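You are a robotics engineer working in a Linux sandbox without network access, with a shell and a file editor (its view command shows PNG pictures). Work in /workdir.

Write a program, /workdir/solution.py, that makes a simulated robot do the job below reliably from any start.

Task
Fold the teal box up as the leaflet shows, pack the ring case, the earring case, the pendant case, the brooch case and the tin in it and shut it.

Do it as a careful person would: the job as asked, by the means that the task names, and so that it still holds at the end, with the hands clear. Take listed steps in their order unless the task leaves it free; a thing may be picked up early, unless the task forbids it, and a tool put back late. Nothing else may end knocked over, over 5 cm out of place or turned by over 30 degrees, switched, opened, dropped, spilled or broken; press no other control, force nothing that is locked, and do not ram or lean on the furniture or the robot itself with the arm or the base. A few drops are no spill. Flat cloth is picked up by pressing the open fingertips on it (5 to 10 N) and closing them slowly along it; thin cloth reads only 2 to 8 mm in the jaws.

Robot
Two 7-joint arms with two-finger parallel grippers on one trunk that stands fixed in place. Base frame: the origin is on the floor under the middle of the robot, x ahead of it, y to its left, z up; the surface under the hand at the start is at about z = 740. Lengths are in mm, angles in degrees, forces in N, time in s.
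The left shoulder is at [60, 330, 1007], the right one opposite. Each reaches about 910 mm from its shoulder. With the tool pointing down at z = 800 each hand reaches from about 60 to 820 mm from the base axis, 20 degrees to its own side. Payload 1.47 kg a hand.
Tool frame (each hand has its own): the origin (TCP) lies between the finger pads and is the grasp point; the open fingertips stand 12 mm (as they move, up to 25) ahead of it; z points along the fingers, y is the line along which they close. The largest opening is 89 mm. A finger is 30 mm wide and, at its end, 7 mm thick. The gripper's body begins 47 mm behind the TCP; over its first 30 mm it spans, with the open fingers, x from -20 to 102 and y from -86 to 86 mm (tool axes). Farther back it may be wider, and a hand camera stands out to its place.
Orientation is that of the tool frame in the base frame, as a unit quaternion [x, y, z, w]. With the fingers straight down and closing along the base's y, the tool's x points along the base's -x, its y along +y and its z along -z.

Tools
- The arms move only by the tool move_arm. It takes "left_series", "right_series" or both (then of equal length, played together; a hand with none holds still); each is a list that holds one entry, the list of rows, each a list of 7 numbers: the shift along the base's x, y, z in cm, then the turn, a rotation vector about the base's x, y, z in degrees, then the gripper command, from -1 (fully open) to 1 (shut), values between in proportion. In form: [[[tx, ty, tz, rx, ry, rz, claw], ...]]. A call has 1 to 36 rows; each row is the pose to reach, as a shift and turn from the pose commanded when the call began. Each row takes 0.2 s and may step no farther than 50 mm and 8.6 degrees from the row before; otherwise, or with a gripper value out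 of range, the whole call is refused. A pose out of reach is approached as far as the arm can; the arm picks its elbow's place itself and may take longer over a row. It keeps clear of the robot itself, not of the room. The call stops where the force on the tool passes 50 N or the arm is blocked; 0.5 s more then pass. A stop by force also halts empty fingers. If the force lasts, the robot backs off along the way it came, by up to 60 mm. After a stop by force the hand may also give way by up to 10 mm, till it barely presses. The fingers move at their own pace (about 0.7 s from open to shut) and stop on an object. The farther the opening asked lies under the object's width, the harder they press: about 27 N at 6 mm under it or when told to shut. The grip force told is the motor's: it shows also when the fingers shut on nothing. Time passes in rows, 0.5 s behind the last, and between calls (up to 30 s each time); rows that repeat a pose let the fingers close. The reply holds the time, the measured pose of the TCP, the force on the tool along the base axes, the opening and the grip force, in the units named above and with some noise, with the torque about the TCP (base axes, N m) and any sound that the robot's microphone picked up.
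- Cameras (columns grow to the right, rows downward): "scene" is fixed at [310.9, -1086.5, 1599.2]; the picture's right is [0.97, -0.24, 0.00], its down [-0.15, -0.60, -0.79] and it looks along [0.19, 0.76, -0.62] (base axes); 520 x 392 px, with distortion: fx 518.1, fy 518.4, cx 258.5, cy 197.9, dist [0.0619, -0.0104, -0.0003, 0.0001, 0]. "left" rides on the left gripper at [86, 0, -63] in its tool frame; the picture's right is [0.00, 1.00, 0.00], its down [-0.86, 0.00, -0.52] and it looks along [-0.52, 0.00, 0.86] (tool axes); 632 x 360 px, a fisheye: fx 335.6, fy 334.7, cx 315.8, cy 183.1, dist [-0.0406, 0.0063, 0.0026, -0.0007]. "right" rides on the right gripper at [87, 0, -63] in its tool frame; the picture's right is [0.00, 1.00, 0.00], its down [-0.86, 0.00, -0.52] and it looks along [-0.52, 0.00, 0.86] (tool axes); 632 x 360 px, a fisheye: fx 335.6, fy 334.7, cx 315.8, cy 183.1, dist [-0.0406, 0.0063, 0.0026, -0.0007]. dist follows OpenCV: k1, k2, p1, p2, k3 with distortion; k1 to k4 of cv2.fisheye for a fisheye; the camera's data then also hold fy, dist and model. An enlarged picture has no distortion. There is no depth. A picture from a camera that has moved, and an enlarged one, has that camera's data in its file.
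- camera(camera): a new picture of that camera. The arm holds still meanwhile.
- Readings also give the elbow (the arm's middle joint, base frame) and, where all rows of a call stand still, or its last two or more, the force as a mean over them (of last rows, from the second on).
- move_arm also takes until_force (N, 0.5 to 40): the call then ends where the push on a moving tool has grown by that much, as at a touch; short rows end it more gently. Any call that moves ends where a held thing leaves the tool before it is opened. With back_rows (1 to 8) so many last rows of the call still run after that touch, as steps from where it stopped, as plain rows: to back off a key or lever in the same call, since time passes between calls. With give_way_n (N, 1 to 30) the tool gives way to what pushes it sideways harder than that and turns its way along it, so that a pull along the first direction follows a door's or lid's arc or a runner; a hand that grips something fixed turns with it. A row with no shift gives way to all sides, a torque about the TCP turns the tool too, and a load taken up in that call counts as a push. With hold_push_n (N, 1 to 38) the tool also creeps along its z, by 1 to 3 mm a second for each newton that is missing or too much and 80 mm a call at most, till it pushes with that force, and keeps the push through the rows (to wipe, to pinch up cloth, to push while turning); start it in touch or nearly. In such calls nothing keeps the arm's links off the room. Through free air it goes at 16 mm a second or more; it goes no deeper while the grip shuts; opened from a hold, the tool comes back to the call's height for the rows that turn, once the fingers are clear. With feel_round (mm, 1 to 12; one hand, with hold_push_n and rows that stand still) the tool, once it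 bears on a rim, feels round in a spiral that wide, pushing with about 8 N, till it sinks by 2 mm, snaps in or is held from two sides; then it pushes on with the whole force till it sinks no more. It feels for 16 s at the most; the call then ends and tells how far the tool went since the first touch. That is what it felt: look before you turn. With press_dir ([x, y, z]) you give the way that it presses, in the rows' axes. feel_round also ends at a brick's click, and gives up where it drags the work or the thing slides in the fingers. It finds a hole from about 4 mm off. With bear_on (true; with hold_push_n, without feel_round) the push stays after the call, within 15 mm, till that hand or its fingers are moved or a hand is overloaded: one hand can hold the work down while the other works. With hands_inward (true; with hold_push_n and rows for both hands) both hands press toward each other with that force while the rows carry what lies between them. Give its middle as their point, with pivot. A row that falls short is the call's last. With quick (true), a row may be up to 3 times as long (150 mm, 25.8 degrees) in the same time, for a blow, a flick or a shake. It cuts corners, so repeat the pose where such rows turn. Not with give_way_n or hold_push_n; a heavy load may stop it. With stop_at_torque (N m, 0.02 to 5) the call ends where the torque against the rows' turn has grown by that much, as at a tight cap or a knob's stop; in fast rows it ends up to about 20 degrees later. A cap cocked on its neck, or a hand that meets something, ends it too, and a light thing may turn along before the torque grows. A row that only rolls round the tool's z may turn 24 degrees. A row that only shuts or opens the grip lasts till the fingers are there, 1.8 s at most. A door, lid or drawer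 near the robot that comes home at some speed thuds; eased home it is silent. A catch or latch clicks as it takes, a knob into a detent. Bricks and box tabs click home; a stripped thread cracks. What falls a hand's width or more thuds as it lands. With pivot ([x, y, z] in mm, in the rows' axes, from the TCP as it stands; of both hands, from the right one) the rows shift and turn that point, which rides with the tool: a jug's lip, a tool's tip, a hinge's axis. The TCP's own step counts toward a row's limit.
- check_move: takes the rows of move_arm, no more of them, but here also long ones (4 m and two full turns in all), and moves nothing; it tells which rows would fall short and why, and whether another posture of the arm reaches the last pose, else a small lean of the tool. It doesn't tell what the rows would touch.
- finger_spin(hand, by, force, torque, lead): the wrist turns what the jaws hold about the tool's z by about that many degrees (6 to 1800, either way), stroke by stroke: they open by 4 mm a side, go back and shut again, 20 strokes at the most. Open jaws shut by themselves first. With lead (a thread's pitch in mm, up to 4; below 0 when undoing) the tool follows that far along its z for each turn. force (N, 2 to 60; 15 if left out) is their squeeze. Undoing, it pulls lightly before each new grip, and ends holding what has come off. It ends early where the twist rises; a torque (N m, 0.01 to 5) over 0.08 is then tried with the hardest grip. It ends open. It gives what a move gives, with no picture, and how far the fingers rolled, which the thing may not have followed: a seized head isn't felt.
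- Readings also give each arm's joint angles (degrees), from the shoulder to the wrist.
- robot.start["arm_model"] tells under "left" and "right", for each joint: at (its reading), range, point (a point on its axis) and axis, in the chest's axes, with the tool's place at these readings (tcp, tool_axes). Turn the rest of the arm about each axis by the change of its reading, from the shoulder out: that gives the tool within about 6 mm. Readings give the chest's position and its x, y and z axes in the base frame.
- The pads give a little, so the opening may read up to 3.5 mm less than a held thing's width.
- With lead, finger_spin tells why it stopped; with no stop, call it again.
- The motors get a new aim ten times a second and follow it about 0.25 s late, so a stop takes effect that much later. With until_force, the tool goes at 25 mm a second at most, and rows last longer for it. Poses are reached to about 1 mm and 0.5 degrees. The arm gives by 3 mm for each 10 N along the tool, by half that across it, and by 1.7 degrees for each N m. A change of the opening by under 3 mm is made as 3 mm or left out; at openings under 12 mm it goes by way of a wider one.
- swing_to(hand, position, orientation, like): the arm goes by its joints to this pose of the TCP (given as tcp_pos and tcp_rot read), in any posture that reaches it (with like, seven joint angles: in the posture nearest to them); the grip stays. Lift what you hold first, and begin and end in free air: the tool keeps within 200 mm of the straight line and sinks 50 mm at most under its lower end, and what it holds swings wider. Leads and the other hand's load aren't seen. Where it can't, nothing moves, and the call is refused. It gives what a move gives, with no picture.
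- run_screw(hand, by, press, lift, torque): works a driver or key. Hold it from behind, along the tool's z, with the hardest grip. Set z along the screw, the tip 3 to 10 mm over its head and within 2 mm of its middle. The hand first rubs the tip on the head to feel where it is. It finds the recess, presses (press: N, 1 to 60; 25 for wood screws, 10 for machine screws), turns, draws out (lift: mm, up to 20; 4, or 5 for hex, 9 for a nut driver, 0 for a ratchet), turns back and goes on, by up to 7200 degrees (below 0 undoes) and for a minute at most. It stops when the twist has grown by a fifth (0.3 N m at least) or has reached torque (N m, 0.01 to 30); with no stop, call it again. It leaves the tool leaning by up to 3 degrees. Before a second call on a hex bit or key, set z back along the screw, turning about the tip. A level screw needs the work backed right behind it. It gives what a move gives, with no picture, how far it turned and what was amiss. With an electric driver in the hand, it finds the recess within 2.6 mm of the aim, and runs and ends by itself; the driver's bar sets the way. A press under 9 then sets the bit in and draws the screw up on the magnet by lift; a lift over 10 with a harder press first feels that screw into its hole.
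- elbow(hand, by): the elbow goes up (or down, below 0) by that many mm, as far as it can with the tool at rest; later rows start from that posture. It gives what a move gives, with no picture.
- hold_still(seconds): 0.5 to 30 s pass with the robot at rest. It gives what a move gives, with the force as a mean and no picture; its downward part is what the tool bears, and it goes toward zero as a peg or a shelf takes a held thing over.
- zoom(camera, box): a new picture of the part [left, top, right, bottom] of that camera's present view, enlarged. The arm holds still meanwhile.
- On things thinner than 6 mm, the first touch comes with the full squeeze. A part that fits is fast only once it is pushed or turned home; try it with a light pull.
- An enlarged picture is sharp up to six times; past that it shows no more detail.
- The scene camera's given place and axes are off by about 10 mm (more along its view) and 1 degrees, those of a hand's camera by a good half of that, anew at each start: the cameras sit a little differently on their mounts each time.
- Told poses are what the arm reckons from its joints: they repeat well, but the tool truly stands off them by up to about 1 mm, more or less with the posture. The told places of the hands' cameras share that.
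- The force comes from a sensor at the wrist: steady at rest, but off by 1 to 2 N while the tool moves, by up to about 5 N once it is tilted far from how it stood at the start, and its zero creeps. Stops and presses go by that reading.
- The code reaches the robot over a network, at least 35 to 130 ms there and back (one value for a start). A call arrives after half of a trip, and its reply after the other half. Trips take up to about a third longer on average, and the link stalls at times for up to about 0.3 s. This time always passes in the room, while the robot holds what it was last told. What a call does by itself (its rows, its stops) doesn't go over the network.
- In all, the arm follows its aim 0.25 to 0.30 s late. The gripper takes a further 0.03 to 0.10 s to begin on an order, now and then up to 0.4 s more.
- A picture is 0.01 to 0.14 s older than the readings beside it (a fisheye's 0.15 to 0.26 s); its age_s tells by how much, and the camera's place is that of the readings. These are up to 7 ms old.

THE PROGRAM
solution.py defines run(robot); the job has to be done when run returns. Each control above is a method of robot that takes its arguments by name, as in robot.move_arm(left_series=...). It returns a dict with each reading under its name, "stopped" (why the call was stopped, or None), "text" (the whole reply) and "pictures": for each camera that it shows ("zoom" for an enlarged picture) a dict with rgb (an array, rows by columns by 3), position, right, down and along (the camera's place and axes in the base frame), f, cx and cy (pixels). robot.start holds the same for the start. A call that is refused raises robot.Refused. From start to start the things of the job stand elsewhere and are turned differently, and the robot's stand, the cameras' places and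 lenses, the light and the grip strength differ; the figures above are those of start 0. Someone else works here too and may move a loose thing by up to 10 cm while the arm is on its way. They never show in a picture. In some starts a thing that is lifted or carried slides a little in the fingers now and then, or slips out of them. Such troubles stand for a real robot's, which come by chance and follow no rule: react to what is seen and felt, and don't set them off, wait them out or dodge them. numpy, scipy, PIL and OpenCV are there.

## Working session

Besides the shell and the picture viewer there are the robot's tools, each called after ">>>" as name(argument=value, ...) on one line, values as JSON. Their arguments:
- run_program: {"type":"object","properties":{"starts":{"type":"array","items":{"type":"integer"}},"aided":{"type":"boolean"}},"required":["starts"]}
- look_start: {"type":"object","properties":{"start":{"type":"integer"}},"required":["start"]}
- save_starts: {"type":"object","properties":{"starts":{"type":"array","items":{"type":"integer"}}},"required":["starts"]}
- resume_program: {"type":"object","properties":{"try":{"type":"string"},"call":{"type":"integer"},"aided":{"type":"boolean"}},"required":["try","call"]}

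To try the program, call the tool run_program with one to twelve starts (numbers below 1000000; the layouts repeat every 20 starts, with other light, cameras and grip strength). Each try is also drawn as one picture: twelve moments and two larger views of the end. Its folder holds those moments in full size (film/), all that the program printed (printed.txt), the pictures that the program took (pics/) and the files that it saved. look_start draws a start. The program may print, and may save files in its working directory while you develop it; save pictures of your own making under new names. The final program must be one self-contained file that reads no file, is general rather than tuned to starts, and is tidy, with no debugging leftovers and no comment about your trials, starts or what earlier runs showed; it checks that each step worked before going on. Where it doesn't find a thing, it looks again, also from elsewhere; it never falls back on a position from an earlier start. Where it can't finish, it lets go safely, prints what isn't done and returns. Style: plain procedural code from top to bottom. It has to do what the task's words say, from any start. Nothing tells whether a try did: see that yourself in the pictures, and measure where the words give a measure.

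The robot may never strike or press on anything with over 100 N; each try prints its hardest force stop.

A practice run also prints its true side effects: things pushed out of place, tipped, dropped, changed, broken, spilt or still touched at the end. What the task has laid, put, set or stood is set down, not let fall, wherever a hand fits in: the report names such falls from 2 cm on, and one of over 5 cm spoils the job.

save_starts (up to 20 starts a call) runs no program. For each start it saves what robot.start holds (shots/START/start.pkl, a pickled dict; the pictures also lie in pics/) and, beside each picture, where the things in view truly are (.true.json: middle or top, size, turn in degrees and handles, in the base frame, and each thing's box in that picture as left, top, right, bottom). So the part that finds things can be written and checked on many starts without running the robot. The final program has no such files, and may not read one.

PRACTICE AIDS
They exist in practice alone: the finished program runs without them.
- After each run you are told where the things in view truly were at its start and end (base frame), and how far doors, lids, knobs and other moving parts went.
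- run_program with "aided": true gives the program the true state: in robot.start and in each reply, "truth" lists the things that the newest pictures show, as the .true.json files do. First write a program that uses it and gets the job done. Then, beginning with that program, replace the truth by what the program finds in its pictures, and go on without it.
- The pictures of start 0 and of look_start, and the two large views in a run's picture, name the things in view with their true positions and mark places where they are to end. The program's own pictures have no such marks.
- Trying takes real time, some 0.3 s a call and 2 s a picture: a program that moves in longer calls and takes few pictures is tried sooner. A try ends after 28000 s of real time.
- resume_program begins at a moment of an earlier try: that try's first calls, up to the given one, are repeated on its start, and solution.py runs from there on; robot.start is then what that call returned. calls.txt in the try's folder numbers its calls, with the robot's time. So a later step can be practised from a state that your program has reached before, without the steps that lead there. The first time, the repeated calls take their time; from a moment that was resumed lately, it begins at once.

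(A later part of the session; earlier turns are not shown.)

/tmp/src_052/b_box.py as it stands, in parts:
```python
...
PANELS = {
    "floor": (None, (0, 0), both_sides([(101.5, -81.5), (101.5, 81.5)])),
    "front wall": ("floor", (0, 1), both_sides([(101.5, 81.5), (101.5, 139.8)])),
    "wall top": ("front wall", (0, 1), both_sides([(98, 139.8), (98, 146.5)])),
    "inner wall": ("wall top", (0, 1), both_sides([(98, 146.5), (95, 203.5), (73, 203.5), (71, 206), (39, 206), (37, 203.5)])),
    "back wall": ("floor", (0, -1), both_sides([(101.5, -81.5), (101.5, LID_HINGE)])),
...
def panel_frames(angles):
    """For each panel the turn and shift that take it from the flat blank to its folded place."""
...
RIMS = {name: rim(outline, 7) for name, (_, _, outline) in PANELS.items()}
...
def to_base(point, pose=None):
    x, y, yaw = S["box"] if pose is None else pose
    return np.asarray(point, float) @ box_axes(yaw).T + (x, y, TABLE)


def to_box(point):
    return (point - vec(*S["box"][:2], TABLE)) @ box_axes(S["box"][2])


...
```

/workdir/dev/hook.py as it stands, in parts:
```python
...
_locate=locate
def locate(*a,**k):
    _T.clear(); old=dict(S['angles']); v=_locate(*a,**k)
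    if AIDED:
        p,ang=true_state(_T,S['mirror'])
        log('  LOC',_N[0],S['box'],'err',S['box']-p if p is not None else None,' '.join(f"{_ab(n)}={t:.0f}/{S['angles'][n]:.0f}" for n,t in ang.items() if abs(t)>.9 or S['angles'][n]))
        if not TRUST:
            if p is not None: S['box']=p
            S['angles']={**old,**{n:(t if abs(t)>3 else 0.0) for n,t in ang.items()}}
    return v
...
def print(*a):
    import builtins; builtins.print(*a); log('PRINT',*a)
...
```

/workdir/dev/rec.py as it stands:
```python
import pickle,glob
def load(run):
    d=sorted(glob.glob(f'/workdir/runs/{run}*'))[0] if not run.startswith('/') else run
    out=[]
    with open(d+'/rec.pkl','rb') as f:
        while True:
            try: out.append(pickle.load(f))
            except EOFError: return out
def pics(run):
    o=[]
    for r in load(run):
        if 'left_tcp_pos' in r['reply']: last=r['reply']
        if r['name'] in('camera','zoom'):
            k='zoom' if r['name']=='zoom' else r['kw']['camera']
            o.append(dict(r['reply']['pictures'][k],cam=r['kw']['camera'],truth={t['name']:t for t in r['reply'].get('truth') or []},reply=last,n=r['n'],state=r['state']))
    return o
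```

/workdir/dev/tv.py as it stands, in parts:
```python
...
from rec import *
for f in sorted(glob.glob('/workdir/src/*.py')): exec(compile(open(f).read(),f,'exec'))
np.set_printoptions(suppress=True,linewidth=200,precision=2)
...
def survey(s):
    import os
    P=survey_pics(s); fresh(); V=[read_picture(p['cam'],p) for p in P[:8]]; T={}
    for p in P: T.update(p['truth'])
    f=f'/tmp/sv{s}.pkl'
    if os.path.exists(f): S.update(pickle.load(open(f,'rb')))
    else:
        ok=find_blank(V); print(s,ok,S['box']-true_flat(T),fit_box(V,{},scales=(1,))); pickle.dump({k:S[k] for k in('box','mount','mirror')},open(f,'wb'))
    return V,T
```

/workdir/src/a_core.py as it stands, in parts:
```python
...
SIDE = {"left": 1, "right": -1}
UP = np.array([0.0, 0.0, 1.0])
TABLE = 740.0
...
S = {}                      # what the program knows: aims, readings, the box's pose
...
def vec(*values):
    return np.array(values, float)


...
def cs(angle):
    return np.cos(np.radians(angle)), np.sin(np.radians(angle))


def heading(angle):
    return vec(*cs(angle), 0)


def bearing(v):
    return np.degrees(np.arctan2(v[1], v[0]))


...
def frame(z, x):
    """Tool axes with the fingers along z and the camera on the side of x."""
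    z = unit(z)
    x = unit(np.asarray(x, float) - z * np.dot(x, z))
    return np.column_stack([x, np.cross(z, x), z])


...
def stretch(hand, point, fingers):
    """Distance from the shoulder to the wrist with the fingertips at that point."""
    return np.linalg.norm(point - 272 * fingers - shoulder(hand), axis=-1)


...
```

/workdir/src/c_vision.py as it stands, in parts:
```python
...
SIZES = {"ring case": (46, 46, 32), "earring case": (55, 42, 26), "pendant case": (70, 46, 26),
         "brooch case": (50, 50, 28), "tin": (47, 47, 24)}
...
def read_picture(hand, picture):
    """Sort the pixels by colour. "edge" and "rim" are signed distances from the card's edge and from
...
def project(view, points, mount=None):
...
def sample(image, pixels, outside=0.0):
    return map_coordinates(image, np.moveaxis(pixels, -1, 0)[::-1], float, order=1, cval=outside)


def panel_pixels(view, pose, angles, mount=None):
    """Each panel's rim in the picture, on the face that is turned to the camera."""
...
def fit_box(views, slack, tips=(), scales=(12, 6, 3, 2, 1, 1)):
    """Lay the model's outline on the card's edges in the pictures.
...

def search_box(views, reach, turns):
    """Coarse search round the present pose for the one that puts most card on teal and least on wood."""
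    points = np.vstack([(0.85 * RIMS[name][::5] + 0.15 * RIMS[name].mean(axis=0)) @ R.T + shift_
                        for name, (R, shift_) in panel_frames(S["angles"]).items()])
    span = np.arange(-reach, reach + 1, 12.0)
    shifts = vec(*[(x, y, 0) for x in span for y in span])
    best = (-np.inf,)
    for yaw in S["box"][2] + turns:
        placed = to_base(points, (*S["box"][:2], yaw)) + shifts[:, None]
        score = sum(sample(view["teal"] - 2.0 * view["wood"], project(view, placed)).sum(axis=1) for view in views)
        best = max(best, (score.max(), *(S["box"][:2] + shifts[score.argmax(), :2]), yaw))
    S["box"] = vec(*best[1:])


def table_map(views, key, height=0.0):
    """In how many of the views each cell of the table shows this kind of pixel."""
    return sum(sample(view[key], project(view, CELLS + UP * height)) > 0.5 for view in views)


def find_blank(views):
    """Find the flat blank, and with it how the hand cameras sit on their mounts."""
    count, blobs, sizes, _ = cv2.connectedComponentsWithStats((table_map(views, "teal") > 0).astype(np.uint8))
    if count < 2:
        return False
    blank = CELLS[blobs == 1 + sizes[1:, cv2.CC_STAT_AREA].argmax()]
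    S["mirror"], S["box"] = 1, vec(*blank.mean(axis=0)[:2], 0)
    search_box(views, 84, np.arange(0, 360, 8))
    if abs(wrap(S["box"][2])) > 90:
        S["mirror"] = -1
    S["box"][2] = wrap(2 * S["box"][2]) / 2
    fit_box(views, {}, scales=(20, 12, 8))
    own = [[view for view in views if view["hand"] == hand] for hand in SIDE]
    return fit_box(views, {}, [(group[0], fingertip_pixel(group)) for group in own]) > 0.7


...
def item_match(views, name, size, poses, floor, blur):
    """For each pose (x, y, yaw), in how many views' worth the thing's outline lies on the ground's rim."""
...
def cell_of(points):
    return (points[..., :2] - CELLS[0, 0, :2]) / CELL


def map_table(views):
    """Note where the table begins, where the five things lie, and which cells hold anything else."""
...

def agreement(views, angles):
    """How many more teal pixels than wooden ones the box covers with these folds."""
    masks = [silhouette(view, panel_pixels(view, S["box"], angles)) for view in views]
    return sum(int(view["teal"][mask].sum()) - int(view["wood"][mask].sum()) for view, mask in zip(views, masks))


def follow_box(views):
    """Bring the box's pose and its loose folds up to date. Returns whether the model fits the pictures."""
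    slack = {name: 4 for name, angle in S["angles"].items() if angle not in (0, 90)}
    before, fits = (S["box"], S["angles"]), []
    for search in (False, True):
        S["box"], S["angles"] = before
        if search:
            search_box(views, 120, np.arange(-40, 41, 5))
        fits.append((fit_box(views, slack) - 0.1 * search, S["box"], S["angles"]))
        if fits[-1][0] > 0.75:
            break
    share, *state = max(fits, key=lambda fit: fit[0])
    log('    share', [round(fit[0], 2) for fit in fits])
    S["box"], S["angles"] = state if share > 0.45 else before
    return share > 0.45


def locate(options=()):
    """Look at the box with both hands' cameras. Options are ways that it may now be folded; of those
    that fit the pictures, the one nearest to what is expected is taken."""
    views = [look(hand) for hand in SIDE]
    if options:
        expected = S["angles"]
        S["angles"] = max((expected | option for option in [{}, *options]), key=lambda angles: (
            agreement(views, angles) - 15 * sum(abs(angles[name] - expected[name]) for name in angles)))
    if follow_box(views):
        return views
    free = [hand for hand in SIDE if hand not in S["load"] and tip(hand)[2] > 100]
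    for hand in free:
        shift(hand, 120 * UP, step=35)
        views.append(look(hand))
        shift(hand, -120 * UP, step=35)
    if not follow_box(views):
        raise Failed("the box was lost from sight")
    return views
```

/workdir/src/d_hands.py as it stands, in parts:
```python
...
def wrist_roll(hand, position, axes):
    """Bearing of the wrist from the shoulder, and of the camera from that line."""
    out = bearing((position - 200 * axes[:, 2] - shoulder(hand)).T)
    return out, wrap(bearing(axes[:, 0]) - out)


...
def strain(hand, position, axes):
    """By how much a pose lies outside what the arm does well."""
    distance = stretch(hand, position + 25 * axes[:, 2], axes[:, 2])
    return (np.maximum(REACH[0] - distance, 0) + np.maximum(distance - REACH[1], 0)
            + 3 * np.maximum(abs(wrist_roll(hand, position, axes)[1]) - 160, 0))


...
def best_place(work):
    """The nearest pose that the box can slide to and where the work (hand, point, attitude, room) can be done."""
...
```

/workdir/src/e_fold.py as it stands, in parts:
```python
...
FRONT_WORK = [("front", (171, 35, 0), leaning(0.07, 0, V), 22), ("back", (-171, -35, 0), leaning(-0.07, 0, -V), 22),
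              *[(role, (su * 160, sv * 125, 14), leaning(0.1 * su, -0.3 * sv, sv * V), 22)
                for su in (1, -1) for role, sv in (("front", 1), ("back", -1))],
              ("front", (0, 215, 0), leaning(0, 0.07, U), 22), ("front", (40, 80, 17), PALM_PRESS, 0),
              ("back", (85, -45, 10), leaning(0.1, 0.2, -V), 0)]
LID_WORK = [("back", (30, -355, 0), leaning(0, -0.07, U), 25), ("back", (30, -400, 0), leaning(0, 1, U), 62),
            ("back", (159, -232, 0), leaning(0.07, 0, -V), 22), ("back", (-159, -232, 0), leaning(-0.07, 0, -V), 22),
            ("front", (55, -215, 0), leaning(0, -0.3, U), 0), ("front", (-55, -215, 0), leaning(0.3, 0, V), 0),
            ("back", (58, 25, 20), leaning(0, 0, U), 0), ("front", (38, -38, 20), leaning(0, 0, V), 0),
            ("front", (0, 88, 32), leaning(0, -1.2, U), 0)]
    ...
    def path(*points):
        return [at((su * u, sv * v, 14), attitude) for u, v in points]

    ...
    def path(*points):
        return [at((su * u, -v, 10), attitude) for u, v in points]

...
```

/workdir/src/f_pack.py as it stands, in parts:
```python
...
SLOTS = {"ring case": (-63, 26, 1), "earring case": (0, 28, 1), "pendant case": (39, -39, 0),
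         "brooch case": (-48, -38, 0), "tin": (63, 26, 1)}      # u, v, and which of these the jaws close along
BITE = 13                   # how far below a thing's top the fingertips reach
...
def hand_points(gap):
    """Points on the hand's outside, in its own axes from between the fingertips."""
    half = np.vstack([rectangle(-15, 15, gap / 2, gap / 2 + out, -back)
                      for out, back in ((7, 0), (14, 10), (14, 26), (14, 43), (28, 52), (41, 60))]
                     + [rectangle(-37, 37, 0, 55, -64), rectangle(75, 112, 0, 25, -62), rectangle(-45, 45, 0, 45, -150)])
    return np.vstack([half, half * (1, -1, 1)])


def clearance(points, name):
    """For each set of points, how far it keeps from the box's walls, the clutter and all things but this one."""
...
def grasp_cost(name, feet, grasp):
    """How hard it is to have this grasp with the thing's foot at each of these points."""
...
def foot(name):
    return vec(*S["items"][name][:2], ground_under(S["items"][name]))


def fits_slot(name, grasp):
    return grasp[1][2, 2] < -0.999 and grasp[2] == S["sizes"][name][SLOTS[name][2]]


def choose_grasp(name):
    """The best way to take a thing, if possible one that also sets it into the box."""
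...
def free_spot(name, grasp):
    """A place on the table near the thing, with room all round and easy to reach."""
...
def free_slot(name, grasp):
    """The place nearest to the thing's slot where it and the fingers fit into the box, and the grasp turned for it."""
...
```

```bash
cd /workdir && cat > /tmp/t10.py <<'E'
exec(open('/workdir/dev/tv.py').read())
LOG=[]
def log(*a): LOG.append(a)
import os
for s in map(int,sys.argv[1:]):
    f=f'/tmp/map2_{s}.pkl'
    if os.path.exists(f): S.update(pickle.load(open(f,'rb')))
    else:
        Vs,T=survey(s); S.update(items={},sizes=dict(SIZES)); map_table(Vs)
        S['front'],S['back']=list(SIDE)[::S['mirror']]
        S['box0']=S['box']; S['box']=S['box1']=best_place(FRONT_WORK)
        S['angles'].update({n:90 for n in PANELS if 'side' in n or 'front' in n or n in('wall top','inner wall')}); S['angles'].update({'far back ear':98,'near back ear':98})
        S['box']=best_place(LID_WORK); S['angles'].update({'far wing':94,'near wing':94,'flap':66})
        pickle.dump(S,open(f,'wb'))
    S['aim']={h:(vec(400,0,900),frame(-UP,(0,SIDE[h],0)),0) for h in SIDE}
    o=[]; t0=time.time()
    for n in SLOTS:
        g=choose_grasp(n); c=LOG[-1][4]; t=f"{n[:3]} c{c:.0f}"
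        k=0
        while not fits_slot(n,g) and k<2:
            sp=free_spot(n,g); t+=f" L{np.degrees(np.arccos(-g[1][2,2])):.0f} w{g[2]}>{np.linalg.norm(sp-foot(n)):.0f}mm c{grasp_cost(n,sp[None],g)[0]:.0f}"
            S['items'][n]=vec(*sp[:2],S['items'][n][2]); g=choose_grasp(n); t+=f"/{LOG[-1][4]:.0f}"; k+=1
        p,g2=free_slot(n,g); d=to_box(p)[:2]-SLOTS[n][:2]
        st=strain(g2[0],p+g2[3]+25*UP,g2[1])
        if np.abs(d).max()>.1 or LOG[-1][-1]<3 or st>0: t+=f" slot{d.round()} r{LOG[-1][-1]:.0f} s{st:.0f}"
        S['items'][n]=vec(*p[:2],bearing(g2[1][:,0 if g2[2]==S['sizes'][n][1] else 1])); o.append(t)
    print(s,S['box0'].round(),S['box1'].round(),S['box'].round(),'\n    ',' | '.join(o),f'{time.time()-t0:.0f}s',flush=True)
E
sed -i 's/V=\[read_picture/Vs=[read_picture/; s/ok=find_blank(V); print(s,ok,S\[.box.\]-true_flat(T),fit_box(V,/ok=find_blank(Vs); print(s,ok,S["box"]-true_flat(T),fit_box(Vs,/; s/return V,T/return Vs,T/' dev/tv.py
(OMP_NUM_THREADS=1 python3 /tmp/t10.py 0 1 2 3 4 5 6 7 8 9 > /tmp/o1 2>&1 &  OMP_NUM_THREADS=1 python3 /tmp/t10.py 10 11 12 13 14 15 16 17 18 19 > /tmp/o2 2>&1; wait); cat /tmp/o1 /tmp/o2
```

```text
0 [535.  15.  -3.] [535.  15.  -3.] [535.  15. -12.] 
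     rin c1 | ear c32 L14 w42>97mm c0/3 | pen c3 | bro c1 | tin c0 slot[0. 3.] r4 s0 4s
1 [452. 142. -36.] [422. 162.  -6.] [432. 182.  -6.] 
     rin c2 | ear c2 | pen c26 L0 w46>38mm c0/3 | bro c2 | tin c0 slot[-3.  3.] r4 s4 4s
2 [587. -75. -23.] [487. -15. -17.] [487. -15. -17.] 
     rin c2 | ear c2 | pen c27 | bro c0 | tin c1 slot[0. 3.] r4 s0 3s
3 [399.  26. -15.] [409.  26.  -9.] [409.  36.   3.] 
     rin c1 | ear c30 | pen c1 | bro c2 | tin c0 slot[-0.  3.] r4 s0 4s
4 [460.  -4.  -3.] [460.  -4.  -3.] [460.  -4.  -3.] 
     rin c1 | ear c1 | pen c3 | bro c2 | tin c0 slot[0. 3.] r4 s0 4s
5 [531. -30. -16.] [491. -10. -16.] [491. -10. -16.] 
     rin c2 | ear c2 | pen c40 L28 w70>143mm c0/2 | bro c1 | tin c0 slot[-0.  3.] r4 s0 4s
6 [469.  31.  10.] [469.  61.  10.] [469.  61.  10.] 
     rin c1 | ear c0 | pen c26 L0 w46>39mm c0/3 | bro c1 | tin c2 slot[0. 3.] r4 s0 3s
7 [437.  48.  13.] [457.  38.  13.] [457.  58.  13.] 
     rin c0 | ear c14 | pen c3 | bro c1 | tin c1 slot[0. 3.] r4 s0 3s
8 [458.  77. -31.] [458.  77. -10.] [448.  87. -16.] 
     rin c0 | ear c3 | pen c1 | bro c1 | tin c1 slot[-0.  3.] r4 s0 3s
9 [441. 136.   3.] [441. 136.  -3.] [441. 166.  -3.] 
     rin c1 | ear c32 L14 w42>139mm c0/3 | pen c1 | bro c1 | tin c1 slot[0. 3.] r4 s1 4s
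10 [528.  46. -22.] [498.   6. -19.] [458.  36. -19.] 
     rin c3 | ear c3 | pen c2 | bro c2 | tin c0 slot[0. 3.] r4 s0 3s
11 [443. 123.   8.] [473.  63.  17.] [473.  93.  -4.] 
     rin c0 | ear c3 | pen c25 L0 w46>9mm c0/25 L0 w46>0mm c0/25 slot[15.  9.] r3 s0 | bro c0 | tin c2 slot[-60. -63.] r2 s0 4s
12 [579. -55.   6.] [539. -25.   9.] [529. -45.  -9.] 
     rin c0 | ear c3 | pen c3 | bro c1 | tin c0 slot[0. 3.] r4 s0 3s
13 [611.   2. -22.] [541. -18.  14.] [521.  42.  14.] 
     rin c0 | ear c2 | pen c2 | bro c33 L14 w50>140mm c0/1 | tin c0 slot[0. 3.] r4 s0 4s
14 [625.  96.  -9.] [555. 106.  -9.] [525.  86.  -9.] 
     rin c33 L14 w46>86mm c0/0 | ear c1 | pen c37 L28 w46>172mm c0/1 | bro c0 | tin c9 slot[-3.  3.] r4 s0 4s
15 [590. -18. -13.] [520.  22.  -7.] [520.  22.  -7.] 
     rin c0 | ear c1 | pen c40 L28 w46>157mm c0/2 | bro c0 | tin c32 L14 w47>106mm c0/1 slot[-0.  3.] r4 s0 4s
16 [371. 114.  14.] [421. 114.  -7.] [431. 144. -13.] 
     rin c3 | ear c2 | pen c2 | bro c0 | tin c1 slot[0. 3.] r4 s0 3s
17 [562.  -4.   9.] [522. -34.   9.] [522. -34.   9.] 
     rin c52 | ear c16 | pen c74 L42 w70>154mm c0/3 | bro c2 | tin c1 slot[-0.  3.] r4 s0 3s
18 [564. -14. -21.] [524.  46. -15.] [524.  46. -15.] 
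     rin c0 | ear c35 L14 w55>121mm c0/2 | pen c3 | bro c42 L42 w50>241mm c0/1 | tin c1 slot[0. 3.] r4 s0 4s
19 [476.  44. -13.] [476.  44. -13.] [476.  44. -16.] 
     rin c0 | ear c2 | pen c2 | bro c2 | tin c1 slot[0. 3.] r4 s0 4s
```

```bash
cd /workdir && cat > /tmp/t11.py <<'E'
exec(open('/workdir/dev/tv.py').read())
LOG=[]
def log(*a): LOG.append(a)
rng=np.random.default_rng(0)
for run in sys.argv[1:]:
    P=[p for p in pics(run) if p['cam']!='scene']
    pairs=[(a,b) for a,b in zip(P,P[1:]) if a['cam']=='left' and b['cam']=='right' and b['n']==a['n']+1 and 'box' in a['state'] and a['n']>20]
    for a,b in pairs[::2]:
        S.update(a['state']); Vs=[read_picture(p['cam'],p) for p in (a,b)]
        t0=time.time(); ok=follow_box(Vs); t1=time.time()-t0; good=S['box'].copy(); sh=LOG[-1][1]; ang=S['angles']
        o=[]
        for k in range(2):
            d=heading(rng.uniform(0,360))*(35,100)[k]+(0,0,rng.uniform(-20,20)); S['box']=good+d; S['angles']=ang
            t0=time.time(); ok2=follow_box(Vs); o.append(f"{ok2} {LOG[-1][1]} {(S['box']-good).round(1)} {time.time()-t0:.1f}s")
        print(run,a['n'],ok,sh,f'{t1:.1f}s','|',' | '.join(o).replace('np.float64',''),flush=True)
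E
(OMP_NUM_THREADS=1 python3 /tmp/t11.py 044_start1 > /tmp/o3 2>&1 &  OMP_NUM_THREADS=1 python3 /tmp/t11.py 050 051 052 > /tmp/o4 2>&1; wait); cat /tmp/o3 /tmp/o4 | sed 's/np.float64//g'
```

```text
044_start1 27 True [(0.93)] 0.1s | True [(0.13), (0.83)] [ 0. -0.  0.] 0.4s | True [(0.07), (0.83)] [ 0. -0.  0.] 0.4s
044_start1 37 True [(0.74), (0.64)] 0.4s | False [(0.11), (0.26)] [ 13.6 -32.3  16.5] 0.4s | True [(0.04), (0.63)] [0.1 0.  0. ] 0.4s
044_start1 52 True [(0.15), (0.83)] 0.4s | True [(0.14), (0.83)] [-0. -0. -0.] 0.4s | True [(0.08), (0.84)] [-0.1  0.   0. ] 0.4s
044_start1 62 True [(0.82)] 0.1s | True [(0.06), (0.69)] [ 0.3 -0.2 -0.3] 0.4s | True [(0.13), (0.68)] [ 0.4 -0.2 -0.2] 0.4s
044_start1 73 False [(0.39), (0.13)] 0.3s | False [(0.21), (0.32)] [ 22.8 -26.5   1.7] 0.3s | False [(0.19), (0.11)] [-30.7  95.2  -3.1] 0.3s
044_start1 83 True [(0.9)] 0.1s | True [(0.15), (0.8)] [ 0. -0. -0.] 0.4s | True [(0.06), (0.8)] [ 0. -0. -0.] 0.4s
044_start1 128 True [(0.81)] 0.1s | True [(0.47), (0.71)] [-0.1  0.  -0. ] 0.4s | True [(0.04), (0.7)] [-0.2  0.  -0. ] 0.4s
044_start1 143 True [(0.75)] 0.1s | True [(0.31), (0.65)] [-0.9  0.   0.1] 0.5s | True [(0.2), (0.65)] [-0.3 -0.1 -0. ] 0.5s
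044_start1 182 True [(0.82)] 0.2s | True [(0.19), (0.74)] [ 0.4  0.1 -0.1] 0.6s | False [(0.03), (-0.01)] [-98.7 -15.9  -7.6] 0.6s
044_start1 194 True [(0.83)] 0.2s | True [(0.09), (0.74)] [-0. -0.  0.] 0.6s | True [(0.15), (0.74)] [-0. -0.  0.] 0.6s
044_start1 211 True [(0.86)] 0.2s | True [(0.31), (0.73)] [-1.3  0.3  0.3] 0.6s | True [(0.16), (0.78)] [-0.2  0.   0. ] 0.6s
050 323 True [(0.86)] 0.1s | True [(0.8)] [-0.3 -0.6 -0.1] 0.1s | True [(0.06), (0.76)] [ 0. -0. -0.] 0.4s
050 335 True [(0.66), (0.56)] 0.6s | True [(0.14), (0.56)] [-0.1 -0.  -0. ] 0.6s | True [(0.24), (0.56)] [-0.1  0.  -0. ] 0.6s
050 347 True [(0.65), (0.45)] 0.6s | True [(0.11), (0.49)] [-0.2 -0.6  0. ] 0.6s | True [(0.2), (0.46)] [-9.5 -2.7  0. ] 0.6s
051 360 True [(0.93)] 0.2s | True [(0.1), (0.83)] [ 0.1 -0.  -0. ] 0.7s | True [(0.18), (0.8)] [ 0.1 -0.  -0.1] 0.7s
051 393 True [(0.92)] 0.3s | True [(0.27), (0.81)] [0.1 0.2 0.1] 0.7s | True [(0.07), (0.81)] [0.1 0.2 0. ] 0.7s
051 419 True [(0.87)] 0.3s | True [(0.15), (0.57)] [ 0.3  2.1 -0. ] 0.7s | True [(0.04), (0.68)] [ 0.2  0.8 -0.1] 0.7s
051 465 True [(0.82)] 0.3s | True [(0.19), (0.52)] [-0.5  0.2 -0.3] 0.7s | True [(0.02), (0.7)] [ 0.1  0.  -0.1] 0.7s
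052 491 True [(0.85)] 0.3s | True [(0.17), (0.73)] [-0.3  0.  -0.1] 0.7s | True [(0.12), (0.72)] [-0.1  0.  -0.2] 0.7s
052 562 True [(0.9)] 0.3s | True [(0.11), (0.77)] [ 0.5 -0.  -0.1] 0.8s | True [(0.08), (0.81)] [ 0.3 -0.  -0. ] 0.8s
052 619 True [(0.92)] 0.3s | True [(0.22), (0.81)] [ 0. -0.  0.] 0.8s | True [(0.08), (0.81)] [ 0. -0.  0.] 0.8s
```

```bash
cd /workdir && cat > dev/ed.py <<'E'
def sub(path, old, new, count=1):
    s=open(path).read(); assert old in s, (path, old[:60]); open(path,'w').write(s.replace(old,new,count))
def between(path, a, b, new):
    s=open(path).read(); i=s.index(a); j=s.index(b,i) if b else len(s); open(path,'w').write(s[:i]+new+s[j:])
A,B,C,D,E,F,G=['/workdir/src/'+n+'.py' for n in 'a_core b_box c_vision d_hands e_fold f_pack g_run'.split()]
E
python3 - <<'P'
exec(open('dev/ed.py').read())
between(C,'def search_box(','def table_map(','''def search_box(views, reach, turns):
    """Coarse search round the present pose: for each turn the pose that puts most card on teal and least
    on wood, the best first."""
    points = np.vstack([(0.9 * RIMS[name][::4] + 0.1 * RIMS[name].mean(axis=0)) @ R.T + shift_
                        for name, (R, shift_) in panel_frames(S["angles"]).items()])
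    span = np.arange(-reach, reach + 1, 12.0)
    shifts = vec(*[(x, y, 0) for x in span for y in span])
    best = []
    for yaw in S["box"][2] + turns:
        placed = to_base(points, (*S["box"][:2], yaw)) + shifts[:, None]
        score = sum(sample(view["teal"] - 2.0 * view["wood"], project(view, placed)).sum(axis=1) for view in views)
        best.append((score.max(), *(S["box"][:2] + shifts[score.argmax(), :2]), yaw))
    return vec(*sorted(best, reverse=True))[:, 1:]


''')
sub(C,"    search_box(views, 84, np.arange(0, 360, 8))\n","    S[\"box\"] = search_box(views, 84, np.arange(0, 360, 8))[0]\n")
between(C,'    before, fits = (S["box"]','def locate(','''    box, angles = S["box"], S["angles"]

    def fit_from(pose):
        S["box"], S["angles"] = pose, angles
        share = fit_box(views, slack)
        return share, S["box"], S["angles"]

    share, *state = fit_from(box)
    if share < 0.62:
        S["box"], S["angles"] = box, angles
        for pose in search_box(views, 120, np.arange(-40, 41, 5))[:8]:
            found, *candidate = fit_from(pose)
            if found > share and agreement(views, *candidate) > agreement(views, *state):
                share, state = found, candidate
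    log('    share', round(share, 2))
    S["box"], S["angles"] = state if share > 0.5 else (box, angles)
    return share > 0.5


''')
sub(C,'def agreement(views, angles):','def agreement(views, pose, angles):')
sub(C,'panel_pixels(view, S["box"], angles)) for view in views]\n    return sum(int','panel_pixels(view, pose, angles)) for view in views]\n    return sum(int')
sub(C,'agreement(views, angles) - 15','agreement(views, S["box"], angles) - 15')
P
sed -i 's/pairs\[::2\]/pairs/; s/range(2):/range(2):/; s/{ok2} {LOG\[-1\]\[1\]} {(S\[.box.\]-good).round(1)} {time.time()-t0:.1f}s/{"" if ok2 else "FAIL"} {LOG[-1][1]} {np.abs(S["box"]-good).max():.1f}/' /tmp/t11.py
cat > /tmp/t12.py <<'E'
exec(open('/workdir/dev/tv.py').read())
def log(*a): pass
for s,n in ((2,'pendant case'),(3,'earring case'),(7,'earring case'),(17,'ring case'),(17,'earring case'),(17,'pendant case'),(11,'pendant case')):
    S.update(pickle.load(open(f'/tmp/map2_{s}.pkl','rb')))
    S['aim']={h:(vec(400,0,900),frame(-UP,(0,SIDE[h],0)),0) for h in SIDE}
    for m in SLOTS:
        if m==n: break
        S['items'][m]=vec(*to_base((*SLOTS[m][:2],0))[:2],S['box'][2])
    print(s,n,S['items'][n],to_box(foot(n)))
    size=S['sizes'][n]; yaw=S['items'][n][2]
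    for spin in range(0,360,90):
        o=[]
        for lean in (0,14,28,42):
            camera, slant = heading(yaw + spin), cs(lean)[1]
            axes = frame(slant * camera - cs(lean)[0] * UP, camera); w=size[spin % 180 == 0]; off=6 * slant * camera + max(size[2] - BITE, 5 + 15 * slant) * UP
            p=foot(n)+off; o.append(f"{clearance((p+hand_points(w+16)@axes.T)[None],n)[0]:4.0f}/{stretch('left',p,axes[:,2]):.0f}/{wrist_roll('left',p,axes)[1]:4.0f}")
        print('   ',w,*o)
E
(OMP_NUM_THREADS=1 python3 /tmp/t11.py 044_start1 > /tmp/o3 2>&1 &  OMP_NUM_THREADS=1 python3 /tmp/t11.py 050 051 052 > /tmp/o4 2>&1; wait); cat /tmp/o3 /tmp/o4 | sed 's/np.float64//g' | awk '{printf "%s   ##   ", $0; if (NR%2==0) print ""}'; echo; python3 /tmp/t12.py
```

```text
044_start1 27 True 0.93 0.1s |  0.93 0.0 |  0.93 0.0   ##   044_start1 34 True 0.88 0.1s |  0.86 0.2 |  0.85 0.1   ##   
044_start1 37 True 0.74 0.1s |  0.77 0.2 |  0.74 1.8   ##   044_start1 45 True 0.59 1.0s | FAIL 0.15 27.3 | FAIL 0.14 99.2   ##   
044_start1 52 True 0.98 1.0s |  0.94 0.4 |  0.94 0.3   ##   044_start1 55 True 0.88 0.1s |  0.88 0.0 |  0.89 0.0   ##   
044_start1 62 True 0.82 0.1s |  0.81 0.0 |  0.81 0.1   ##   044_start1 65 True 0.73 0.1s |  0.74 0.4 |  0.73 0.2   ##   
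044_start1 73 False 0.39 1.0s | FAIL 0.25 26.3 | FAIL 0.14 98.7   ##   044_start1 80 True 0.95 1.0s |  0.95 0.1 |  0.95 0.1   ##   
044_start1 83 True 0.9 0.1s |  0.91 0.1 |  0.91 0.0   ##   044_start1 93 True 0.8 0.1s |  0.83 0.8 |  0.82 0.8   ##   
044_start1 128 True 0.81 0.1s |  0.8 0.2 |  0.81 0.1   ##   044_start1 133 True 0.87 0.1s |  0.84 0.5 |  0.84 0.5   ##   
044_start1 143 True 0.75 0.1s |  0.77 0.1 |  0.77 1.0   ##   044_start1 175 True 0.81 0.1s |  0.68 2.8 |  0.72 3.5   ##   
044_start1 182 True 0.82 0.2s |  0.83 0.2 |  0.82 0.5   ##   044_start1 189 True 0.86 0.2s |  0.87 0.1 |  0.88 0.1   ##   
044_start1 194 True 0.83 0.2s |  0.84 0.0 |  0.85 0.1   ##   044_start1 204 True 0.83 0.2s |  0.83 0.0 |  0.82 0.1   ##   
044_start1 211 True 0.86 0.2s |  0.85 0.1 |  0.85 0.1   ##   044_start1 218 True 0.82 0.2s |  0.82 0.1 |  0.81 0.0   ##   
050 323 True 0.86 0.1s |  0.8 0.6 |  0.86 0.0   ##   050 326 True 0.88 0.2s |  0.88 0.1 |  0.89 0.1   ##   
050 335 True 0.66 0.2s |  0.66 0.0 |  0.66 0.1   ##   050 338 True 0.6 2.1s |  0.61 0.3 |  0.6 1.6   ##   
050 347 True 0.65 0.2s |  0.63 0.1 | FAIL 0.47 95.2   ##   050 354 True 0.93 0.2s |  0.93 0.3 |  0.92 0.2   ##   
051 360 True 0.93 0.2s |  0.93 0.0 |  0.93 0.0   ##   051 370 True 0.74 0.2s |  0.73 0.0 |  0.74 0.0   ##   
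051 393 True 0.92 0.2s |  0.91 0.2 |  0.91 0.1   ##   051 403 True 0.73 0.2s |  0.81 0.0 |  0.79 2.9   ##   
051 419 True 0.87 0.2s |  0.89 0.1 |  0.88 0.1   ##   051 429 True 0.68 0.3s |  0.77 3.0 |  0.77 3.0   ##   
051 465 True 0.82 0.3s |  0.79 0.6 |  0.83 0.1   ##   051 475 True 0.89 0.3s |  0.89 0.2 |  0.89 0.0   ##   
052 491 True 0.85 0.3s |  0.85 0.4 |  0.85 0.2   ##   052 502 True 0.87 0.2s |  0.84 0.1 |  0.86 0.2   ##   
052 562 True 0.9 0.2s |  0.92 0.1 |  0.91 0.1   ##   052 573 True 0.95 0.3s |  0.96 0.2 |  0.95 0.2   ##   
052 619 True 0.92 0.3s |  0.91 0.1 |  0.91 0.0   ##   
2 pendant case [703.2 304.  -62.8] [110.17 369.42   0.  ]
    46   -2/644/ -60   -2/615/ -64   -2/592/ -68   -1/579/ -72
    70    3/644/  30    2/589/  32    3/539/  34    3/499/  36
    46   -2/644/ 120   -2/678/ 123   -2/714/ 126   -2/749/ 129
    70    3/644/-150    2/701/-152    2/755/-154    3/805/-155
3 earring case [286.6 250.6  26.4] [-110.16  221.21    0.  ]
    42   68/241/  46   63/201/  55   59/178/  66   55/179/  78
    55   83/241/ 136   71/290/ 143   62/341/ 147   35/391/ 151
    42   68/241/-134   73/289/-141   79/340/-146   70/389/-150
    55   25/241/ -44   41/199/ -53   62/175/ -64   86/175/ -76
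7 earring case [618.6 228.8 -27.2] [195.68 131.06   0.  ]
    42    5/568/ -17   26/507/ -18   19/450/ -20   19/404/ -22
    55   42/568/  73   34/552/  78   28/545/  82   24/546/  86
    42   30/568/ 163   39/630/ 164   34/688/ 165    1/741/ 166
    55   14/568/-107   32/590/-111   37/616/-115   32/644/-119
17 ring case [653.2 410.6 -56.4] [ 202.44 -417.33    0.  ]
    46   -3/599/ -64   -2/574/ -68   -3/556/ -72   -3/547/ -76
    46    2/599/  26    2/542/  28    2/489/  30    2/448/  33
    46   -3/599/ 116   -3/630/ 120   -3/663/ 123   -3/697/ 126
    46    2/599/-154    2/657/-156    2/713/-157   -3/764/-159
17 earring case [651.6 411.4 -56.2] [ 200.99 -418.38    0.  ]
    42    3/597/ -64    3/572/ -68    3/554/ -72    3/546/ -76
    55   27/597/  26   20/540/  28   33/488/  30   37/447/  33
    42    3/597/ 116    3/628/ 120    3/662/ 123    3/696/ 126
    55   33/597/-154   13/656/-156   -0/712/-157   -3/763/-159
17 pendant case [805.8 330.2 -76.2] [ 339.7  -312.89    0.  ]
    46   -3/746/ -76   -2/733/ -80   -2/726/ -83   -3/726/ -86
    70    3/746/  14    3/684/  15    2/625/  16    2/577/  17
    46   -3/746/ 104   -3/764/ 107   -3/785/ 110   -3/808/ 113
    70    3/746/-166    3/809/-167    3/868/-168    2/921/-168
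11 pendant case [635.4 252.8 -91.2] [151.21 170.23   0.  ]
    46   27/581/ -84   30/577/ -88   43/580/ -93   41/590/ -96
    70    2/581/   6   24/517/   7   13/457/   8    5/407/   8
    46   42/581/  96   35/591/ 101   25/608/ 105   18/628/ 109
    70   31/581/-174   31/645/-174   29/705/-174   -7/759/-175
```

```bash
cd /workdir && cat > /tmp/t13.py <<'E'
exec(open('/workdir/dev/tv.py').read())
def log(*a): print(*a)
Vs,T=survey(17); S.update(items={},sizes=dict(SIZES)); map_table(Vs)
for n in SIZES: print(n,T[n]['centre'],T[n]['yaw'])
for n in ('ring case','earring case'):
    c=cv2.blur(np.float32(table_map(Vs,n,SIZES[n][2])*S['table']),(7,7))
    for m in ('ring case','earring case'):
        i=cell_of(vec(*T[m]['centre'])).round().astype(int); print(n,'colour at',m,c[i[0]-4:i[0]+5,i[1]-4:i[1]+5].max(), item_match(Vs,n,SIZES[n],vec(*T[m]['centre'][:2],T[m]['yaw'])[None],TABLE,2))
E
python3 /tmp/t13.py
```

```text
    item ring case 4.28 [653.2 410.6 -56.4] (46, 46, 32)
    item earring case 3.43 [651.6 411.4 -56.2] (55, 42, 26)
    item pendant case 3.81 [805.8 330.2 -76.2] (70, 46, 26)
    item tin 3.72 [ 568.  -427.4  -76.8] (47, 47, 24)
    item brooch case 5.41 [ 424.6 -282.   -49. ] (50, 50, 28)
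ring case [654.0, 409.0, 756.0] -147.0
earring case [428.0, 422.0, 753.0] 85.0
pendant case [804.0, 328.0, 753.0] -77.0
brooch case [424.0, -283.0, 754.0] -139.0
tin [567.0, -428.0, 752.0] 141.0
ring case colour at ring case 3.5714285 [4.08]
ring case colour at earring case 0.0 [2.38]
earring case colour at ring case 0.30612245 [2.88]
earring case colour at earring case 3.5510204 [3.19]
```

```bash
cd /workdir; ls; wc -l src/*.py dev/*; cat src/a_core.py src/b_box.py
```

```text
dev
pics
runs
shots
solution.py
src
start0
v
   193 src/a_core.py
    72 src/b_box.py
   322 src/c_vision.py
   176 src/d_hands.py
   281 src/e_fold.py
   281 src/f_pack.py
   108 src/g_run.py
    12 dev/B
     3 dev/L
    23 dev/e1.py
    18 dev/e10.py
    19 dev/e11.py
    22 dev/e12.py
     8 dev/e13.py
     7 dev/e14.py
     9 dev/e15.py
    10 dev/e16.py
    14 dev/e17.py
    13 dev/e18.py
     9 dev/e19.py
    30 dev/e2.py
     4 dev/e20.py
    14 dev/e21.py
    12 dev/e22.py
    16 dev/e23.py
    11 dev/e24.py
    13 dev/e25.py
    31 dev/e26.py
    31 dev/e3.py
    49 dev/e4.py
    27 dev/e5.py
    20 dev/e6.py
    21 dev/e7.py
    21 dev/e8.py
     8 dev/e9.py
     5 dev/ed.py
    76 dev/hook.py
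    16 dev/lay.py
    83 dev/lib0.py
    67 dev/lib1.py
    87 dev/lib2.py
    41 dev/lib3.py
    49 dev/lib4.py
    33 dev/lib5.py
    36 dev/lib6.py
    27 dev/lib7.py
    13 dev/m.py
    15 dev/reach.py
    16 dev/rec.py
    18 dev/rect.py
    10 dev/s1.py
    17 dev/top.py
    38 dev/tv.py
    12 dev/undef.py
  2567 total
"""Fold the teal mailer box, pack the four cases and the tin in it, and shut it.

Box frame: the origin lies on the table under the middle of the box's floor, u points
away from the robot, v toward the front wall, z up. The "front" hand is the one on the
front wall's side, the "back" hand the one on the lid's side.
Lengths are in mm, angles in degrees, forces in N.
"""
import cv2
import numpy as np
from scipy.ndimage import map_coordinates
from scipy.spatial.transform import Rotation
from scipy.stats import siegelslopes

SIDE = {"left": 1, "right": -1}
UP = np.array([0.0, 0.0, 1.0])
TABLE = 740.0
CELL = 4.0                  # size of a cell in maps of the table
CELLS = np.stack(np.meshgrid(np.arange(100, 1000, CELL), np.arange(-700, 700, CELL), TABLE, indexing="ij"), -1)[:, :, 0]
FULL_GAP = 88.9
REACH = (250.0, 685.0)      # span of wrist distances from the shoulder that work well

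S = {}                      # what the program knows: aims, readings, the box's pose


class Failed(Exception):
    """A step could not be done."""


# ---------------------------------------------------------------- geometry

def vec(*values):
    return np.array(values, float)


def unit(v):
    return np.asarray(v, float) / np.linalg.norm(v)


def cs(angle):
    return np.cos(np.radians(angle)), np.sin(np.radians(angle))


def heading(angle):
    return vec(*cs(angle), 0)


def bearing(v):
    return np.degrees(np.arctan2(v[1], v[0]))


def wrap(angle):
    return (angle + 180) % 360 - 180


def turn(rotvec):
    return Rotation.from_rotvec(rotvec, degrees=True).as_matrix()


def frame(z, x):
    """Tool axes with the fingers along z and the camera on the side of x."""
    z = unit(z)
    x = unit(np.asarray(x, float) - z * np.dot(x, z))
    return np.column_stack([x, np.cross(z, x), z])


def other(hand):
    return "right" if hand == "left" else "left"


def shoulder(hand):
    return vec(60, 330 * SIDE[hand], 1007)


def stretch(hand, point, fingers):
    """Distance from the shoulder to the wrist with the fingertips at that point."""
    return np.linalg.norm(point - 272 * fingers - shoulder(hand), axis=-1)


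def finger_length(gap):
    """How far the fingertips stand ahead of the TCP at this opening."""
    return np.sqrt(55 ** 2 - (gap / 2 - 8.6) ** 2) - 30


# ---------------------------------------------------------------- moving

def command(name, **arguments):
    try:
        reply = getattr(S["robot"], name)(**arguments)
    except S["robot"].Refused as refusal:
        raise Failed(f"the robot refused: {refusal}") from None
    if "left_tcp_pos" in reply:
        S["reply"] = reply
        S["heard"] += "".join(line for line in reply["text"].splitlines() if "heard" in line)
    return reply


def measured(hand):
    reply = S["reply"]
    return vec(*reply[hand + "_tcp_pos"]), Rotation.from_quat(reply[hand + "_tcp_rot"]).as_matrix()


def opening(hand):
    return S["reply"][hand + "_finger_gap"]


def raw_force(hand):
    reply = S["reply"]
    return vec(*reply.get(hand + "_mean force", reply[hand + "_contact_force"]))


def rows_along(paths, step):
    """Cut paths of (position, axes, gap) waypoints into rows, equally many for each hand."""
    rows = {hand: [] for hand in paths}
    last = {hand: S["aim"][hand] for hand in paths}
    for waypoints in zip(*paths.values()):
        count, legs = 1, {}
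        for hand, waypoint in zip(paths, waypoints):
            p0, R0, gap0 = last[hand]
            p, R, gap = last[hand] = tuple(a if b is None else b for a, b in zip(last[hand], waypoint))
            spin = Rotation.from_matrix(R @ R0.T).as_rotvec(degrees=True)
            legs[hand] = p0, R0, gap0, p - p0, spin, gap - gap0
            count = max(count, np.linalg.norm(p - p0) / step, np.linalg.norm(spin) / 7, abs(gap - gap0) / 20)
        count = int(np.ceil(count - 1e-6))
        for hand, (p0, R0, gap0, shift, spin, widen) in legs.items():
            for k in np.arange(1, count + 1) / count:
                rows[hand].append((p0 + k * shift, turn(k * spin) @ R0, gap0 + k * widen))
    return {hand: series + series[-1:] * 2 for hand, series in rows.items()}


def ran_through(reply, moved):
    """Whether a move came to its end. If not, the aims are where the hands now stand."""
    short = "out of reach" in reply["text"]
    for hand in SIDE if reply["stopped"] else moved if short else ():
        S["aim"][hand] = (*measured(hand), S["aim"][hand][2])
    if short:
        raise Failed("a pose was out of reach")
    if not reply["stopped"]:
        return True
    if "passed its limit" in reply["stopped"] or "blocked" in reply["stopped"]:
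        raise Failed("the arm ran into something")
    for hand in S["load"].keys() - moved:       # a stop takes the load off a hand that holds the box down
        bear(hand, S["load"][hand])
    return False


def move_hands(paths, step=15, **options):
    """Follow the paths and come to rest. Returns True if the move ran to its end."""
    rows = rows_along(paths, step)
    count = len(next(iter(rows.values())))
    for first in range(0, count, 36):
        series = {}
        for hand in paths:
            p0, R0, _ = S["aim"][hand]
            series[hand + "_series"] = [[
                [*((p - p0) / 10).tolist(), *Rotation.from_matrix(R @ R0.T).as_rotvec(degrees=True).tolist(),
                 float(np.clip(1 - 2 * gap / FULL_GAP, -1, 1))] for p, R, gap in rows[hand][first:first + 36]]]
        reply = command("move_arm", **series, **options)
        S["aim"].update({hand: rows[hand][first:first + 36][-1] for hand in paths})
        if not ran_through(reply, paths.keys()):
            return False
    return True


def move(hand, *waypoints, **options):
    return move_hands({hand: waypoints}, **options)


def shift(hand, by, **options):
    return move(hand, (S["aim"][hand][0] + by, None, None), **options)


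def set_gap(hand, gap):
    move(hand, (None, None, gap), *[(None, None, None)] * 2)


def tare(hand):
    """With the hand at rest in free air: take its pose as the aim and its force as zero."""
    if np.linalg.norm(measured(hand)[0] - S["aim"][hand][0]) > 1.5:
        S["aim"][hand] = (*measured(hand), S["aim"][hand][2])
    S["zero"][hand] = raw_force(hand)


def swing(hand, position, axes):
    """Go there by the joints, with the elbow up and the wrist's roll inside its range."""
    out = position - 200 * axes[:, 2] - shoulder(hand)
    extra = np.hypot(*out[:2]) - 450
    roll = np.clip(wrap(bearing(axes[:, 0]) - bearing(out)), -170, 170)
    like = [-SIDE[hand] * bearing(out), 0.2 * extra, 0, 115 - 0.22 * extra, 0, 65, SIDE[hand] * roll]
    reply = command("swing_to", hand=hand, position=position.tolist(),
                    orientation=Rotation.from_matrix(axes).as_quat().tolist(), like=[float(q) for q in like])
    S["aim"][hand] = (position, axes, S["aim"][hand][2])
    return ran_through(reply, {hand})

# ---------------------------------------------------------------- the box

CARD = 3.0
WALL = 58.0                 # height of the walls, between creases
LID_HINGE = -139.6          # v of the creases behind the floor, with the blank flat
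FLAP_HINGE = -292.7


def both_sides(half):
    return half + [(-u, v) for u, v in half[::-1]]


# name: (the panel it hangs on, way from its crease to its free edge, outline starting on the crease)
PANELS = {
    "floor": (None, (0, 0), both_sides([(101.5, -81.5), (101.5, 81.5)])),
    "front wall": ("floor", (0, 1), both_sides([(101.5, 81.5), (101.5, 139.8)])),
    "wall top": ("front wall", (0, 1), both_sides([(98, 139.8), (98, 146.5)])),
    "inner wall": ("wall top", (0, 1), both_sides([(98, 146.5), (95, 203.5), (73, 203.5), (71, 206), (39, 206), (37, 203.5)])),
    "back wall": ("floor", (0, -1), both_sides([(101.5, -81.5), (101.5, LID_HINGE)])),
    "lid": ("back wall", (0, -1), both_sides([(97, LID_HINGE), (97, FLAP_HINGE)])),
    "flap": ("lid", (0, -1), both_sides([(92, FLAP_HINGE), (80.5, -342.5)])),
}
ENDS = {"far": 1, "near": -1}
for end, su in ENDS.items():
    PANELS[end + " side"] = ("floor", (su, 0), [
        (su * 101.5, -78.3), (su * 159.3, -78.3), (su * 159.3, 78.3), (su * 101.5, 78.3)])
    for wall, sv in (("front", 1), ("back", -1)):
        PANELS[f"{end} {wall} ear"] = (end + " side", (0, sv), [(su * u, sv * v) for u, v in (
            (104.5, 78.3), (157.5, 78.3), (157.5, 118), (148, 138), (104.5, 138))])
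    PANELS[end + " wing"] = ("lid", (su, 0), [(su * u, v) for u, v in (
        (97, -146.5), (105, -147.5), (118, -157.5), (130, -169.5), (139, -184.5), (147, -201.5), (147, -267), (97, -285))])


def panel_frames(angles):
    """For each panel the turn and shift that take it from the flat blank to its folded place."""
    frames = {"floor": (np.eye(3), np.zeros(3))}
    for name, (parent, out, outline) in list(PANELS.items())[1:]:
        R, shift_ = frames[parent]
        hinge = vec(*outline[0], CARD / 2)
        fold = turn(angles[name] * vec(out[1], -out[0], 0))
        frames[name] = R @ fold, R @ (hinge - fold @ hinge) + shift_
    return frames


def rim(outline, spacing):
    """Points along an outline, in the middle of the card's thickness."""
    corners = np.array([(u, v, CARD / 2) for u, v in outline])
    return np.vstack([np.linspace(a, b, int(np.linalg.norm(b - a) / spacing) + 1, endpoint=False)
                      for a, b in zip(corners, np.roll(corners, -1, axis=0))])


RIMS = {name: rim(outline, 7) for name, (_, _, outline) in PANELS.items()}


def box_axes(yaw):
    return np.column_stack([heading(yaw), heading(yaw + 90 * S["mirror"]), UP])


def to_base(point, pose=None):
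    x, y, yaw = S["box"] if pose is None else pose
    return np.asarray(point, float) @ box_axes(yaw).T + (x, y, TABLE)


def to_box(point):
    return (point - vec(*S["box"][:2], TABLE)) @ box_axes(S["box"][2])


def along(direction):
    """A direction of the box frame in the base frame."""
    return box_axes(S["box"][2]) @ direction
```

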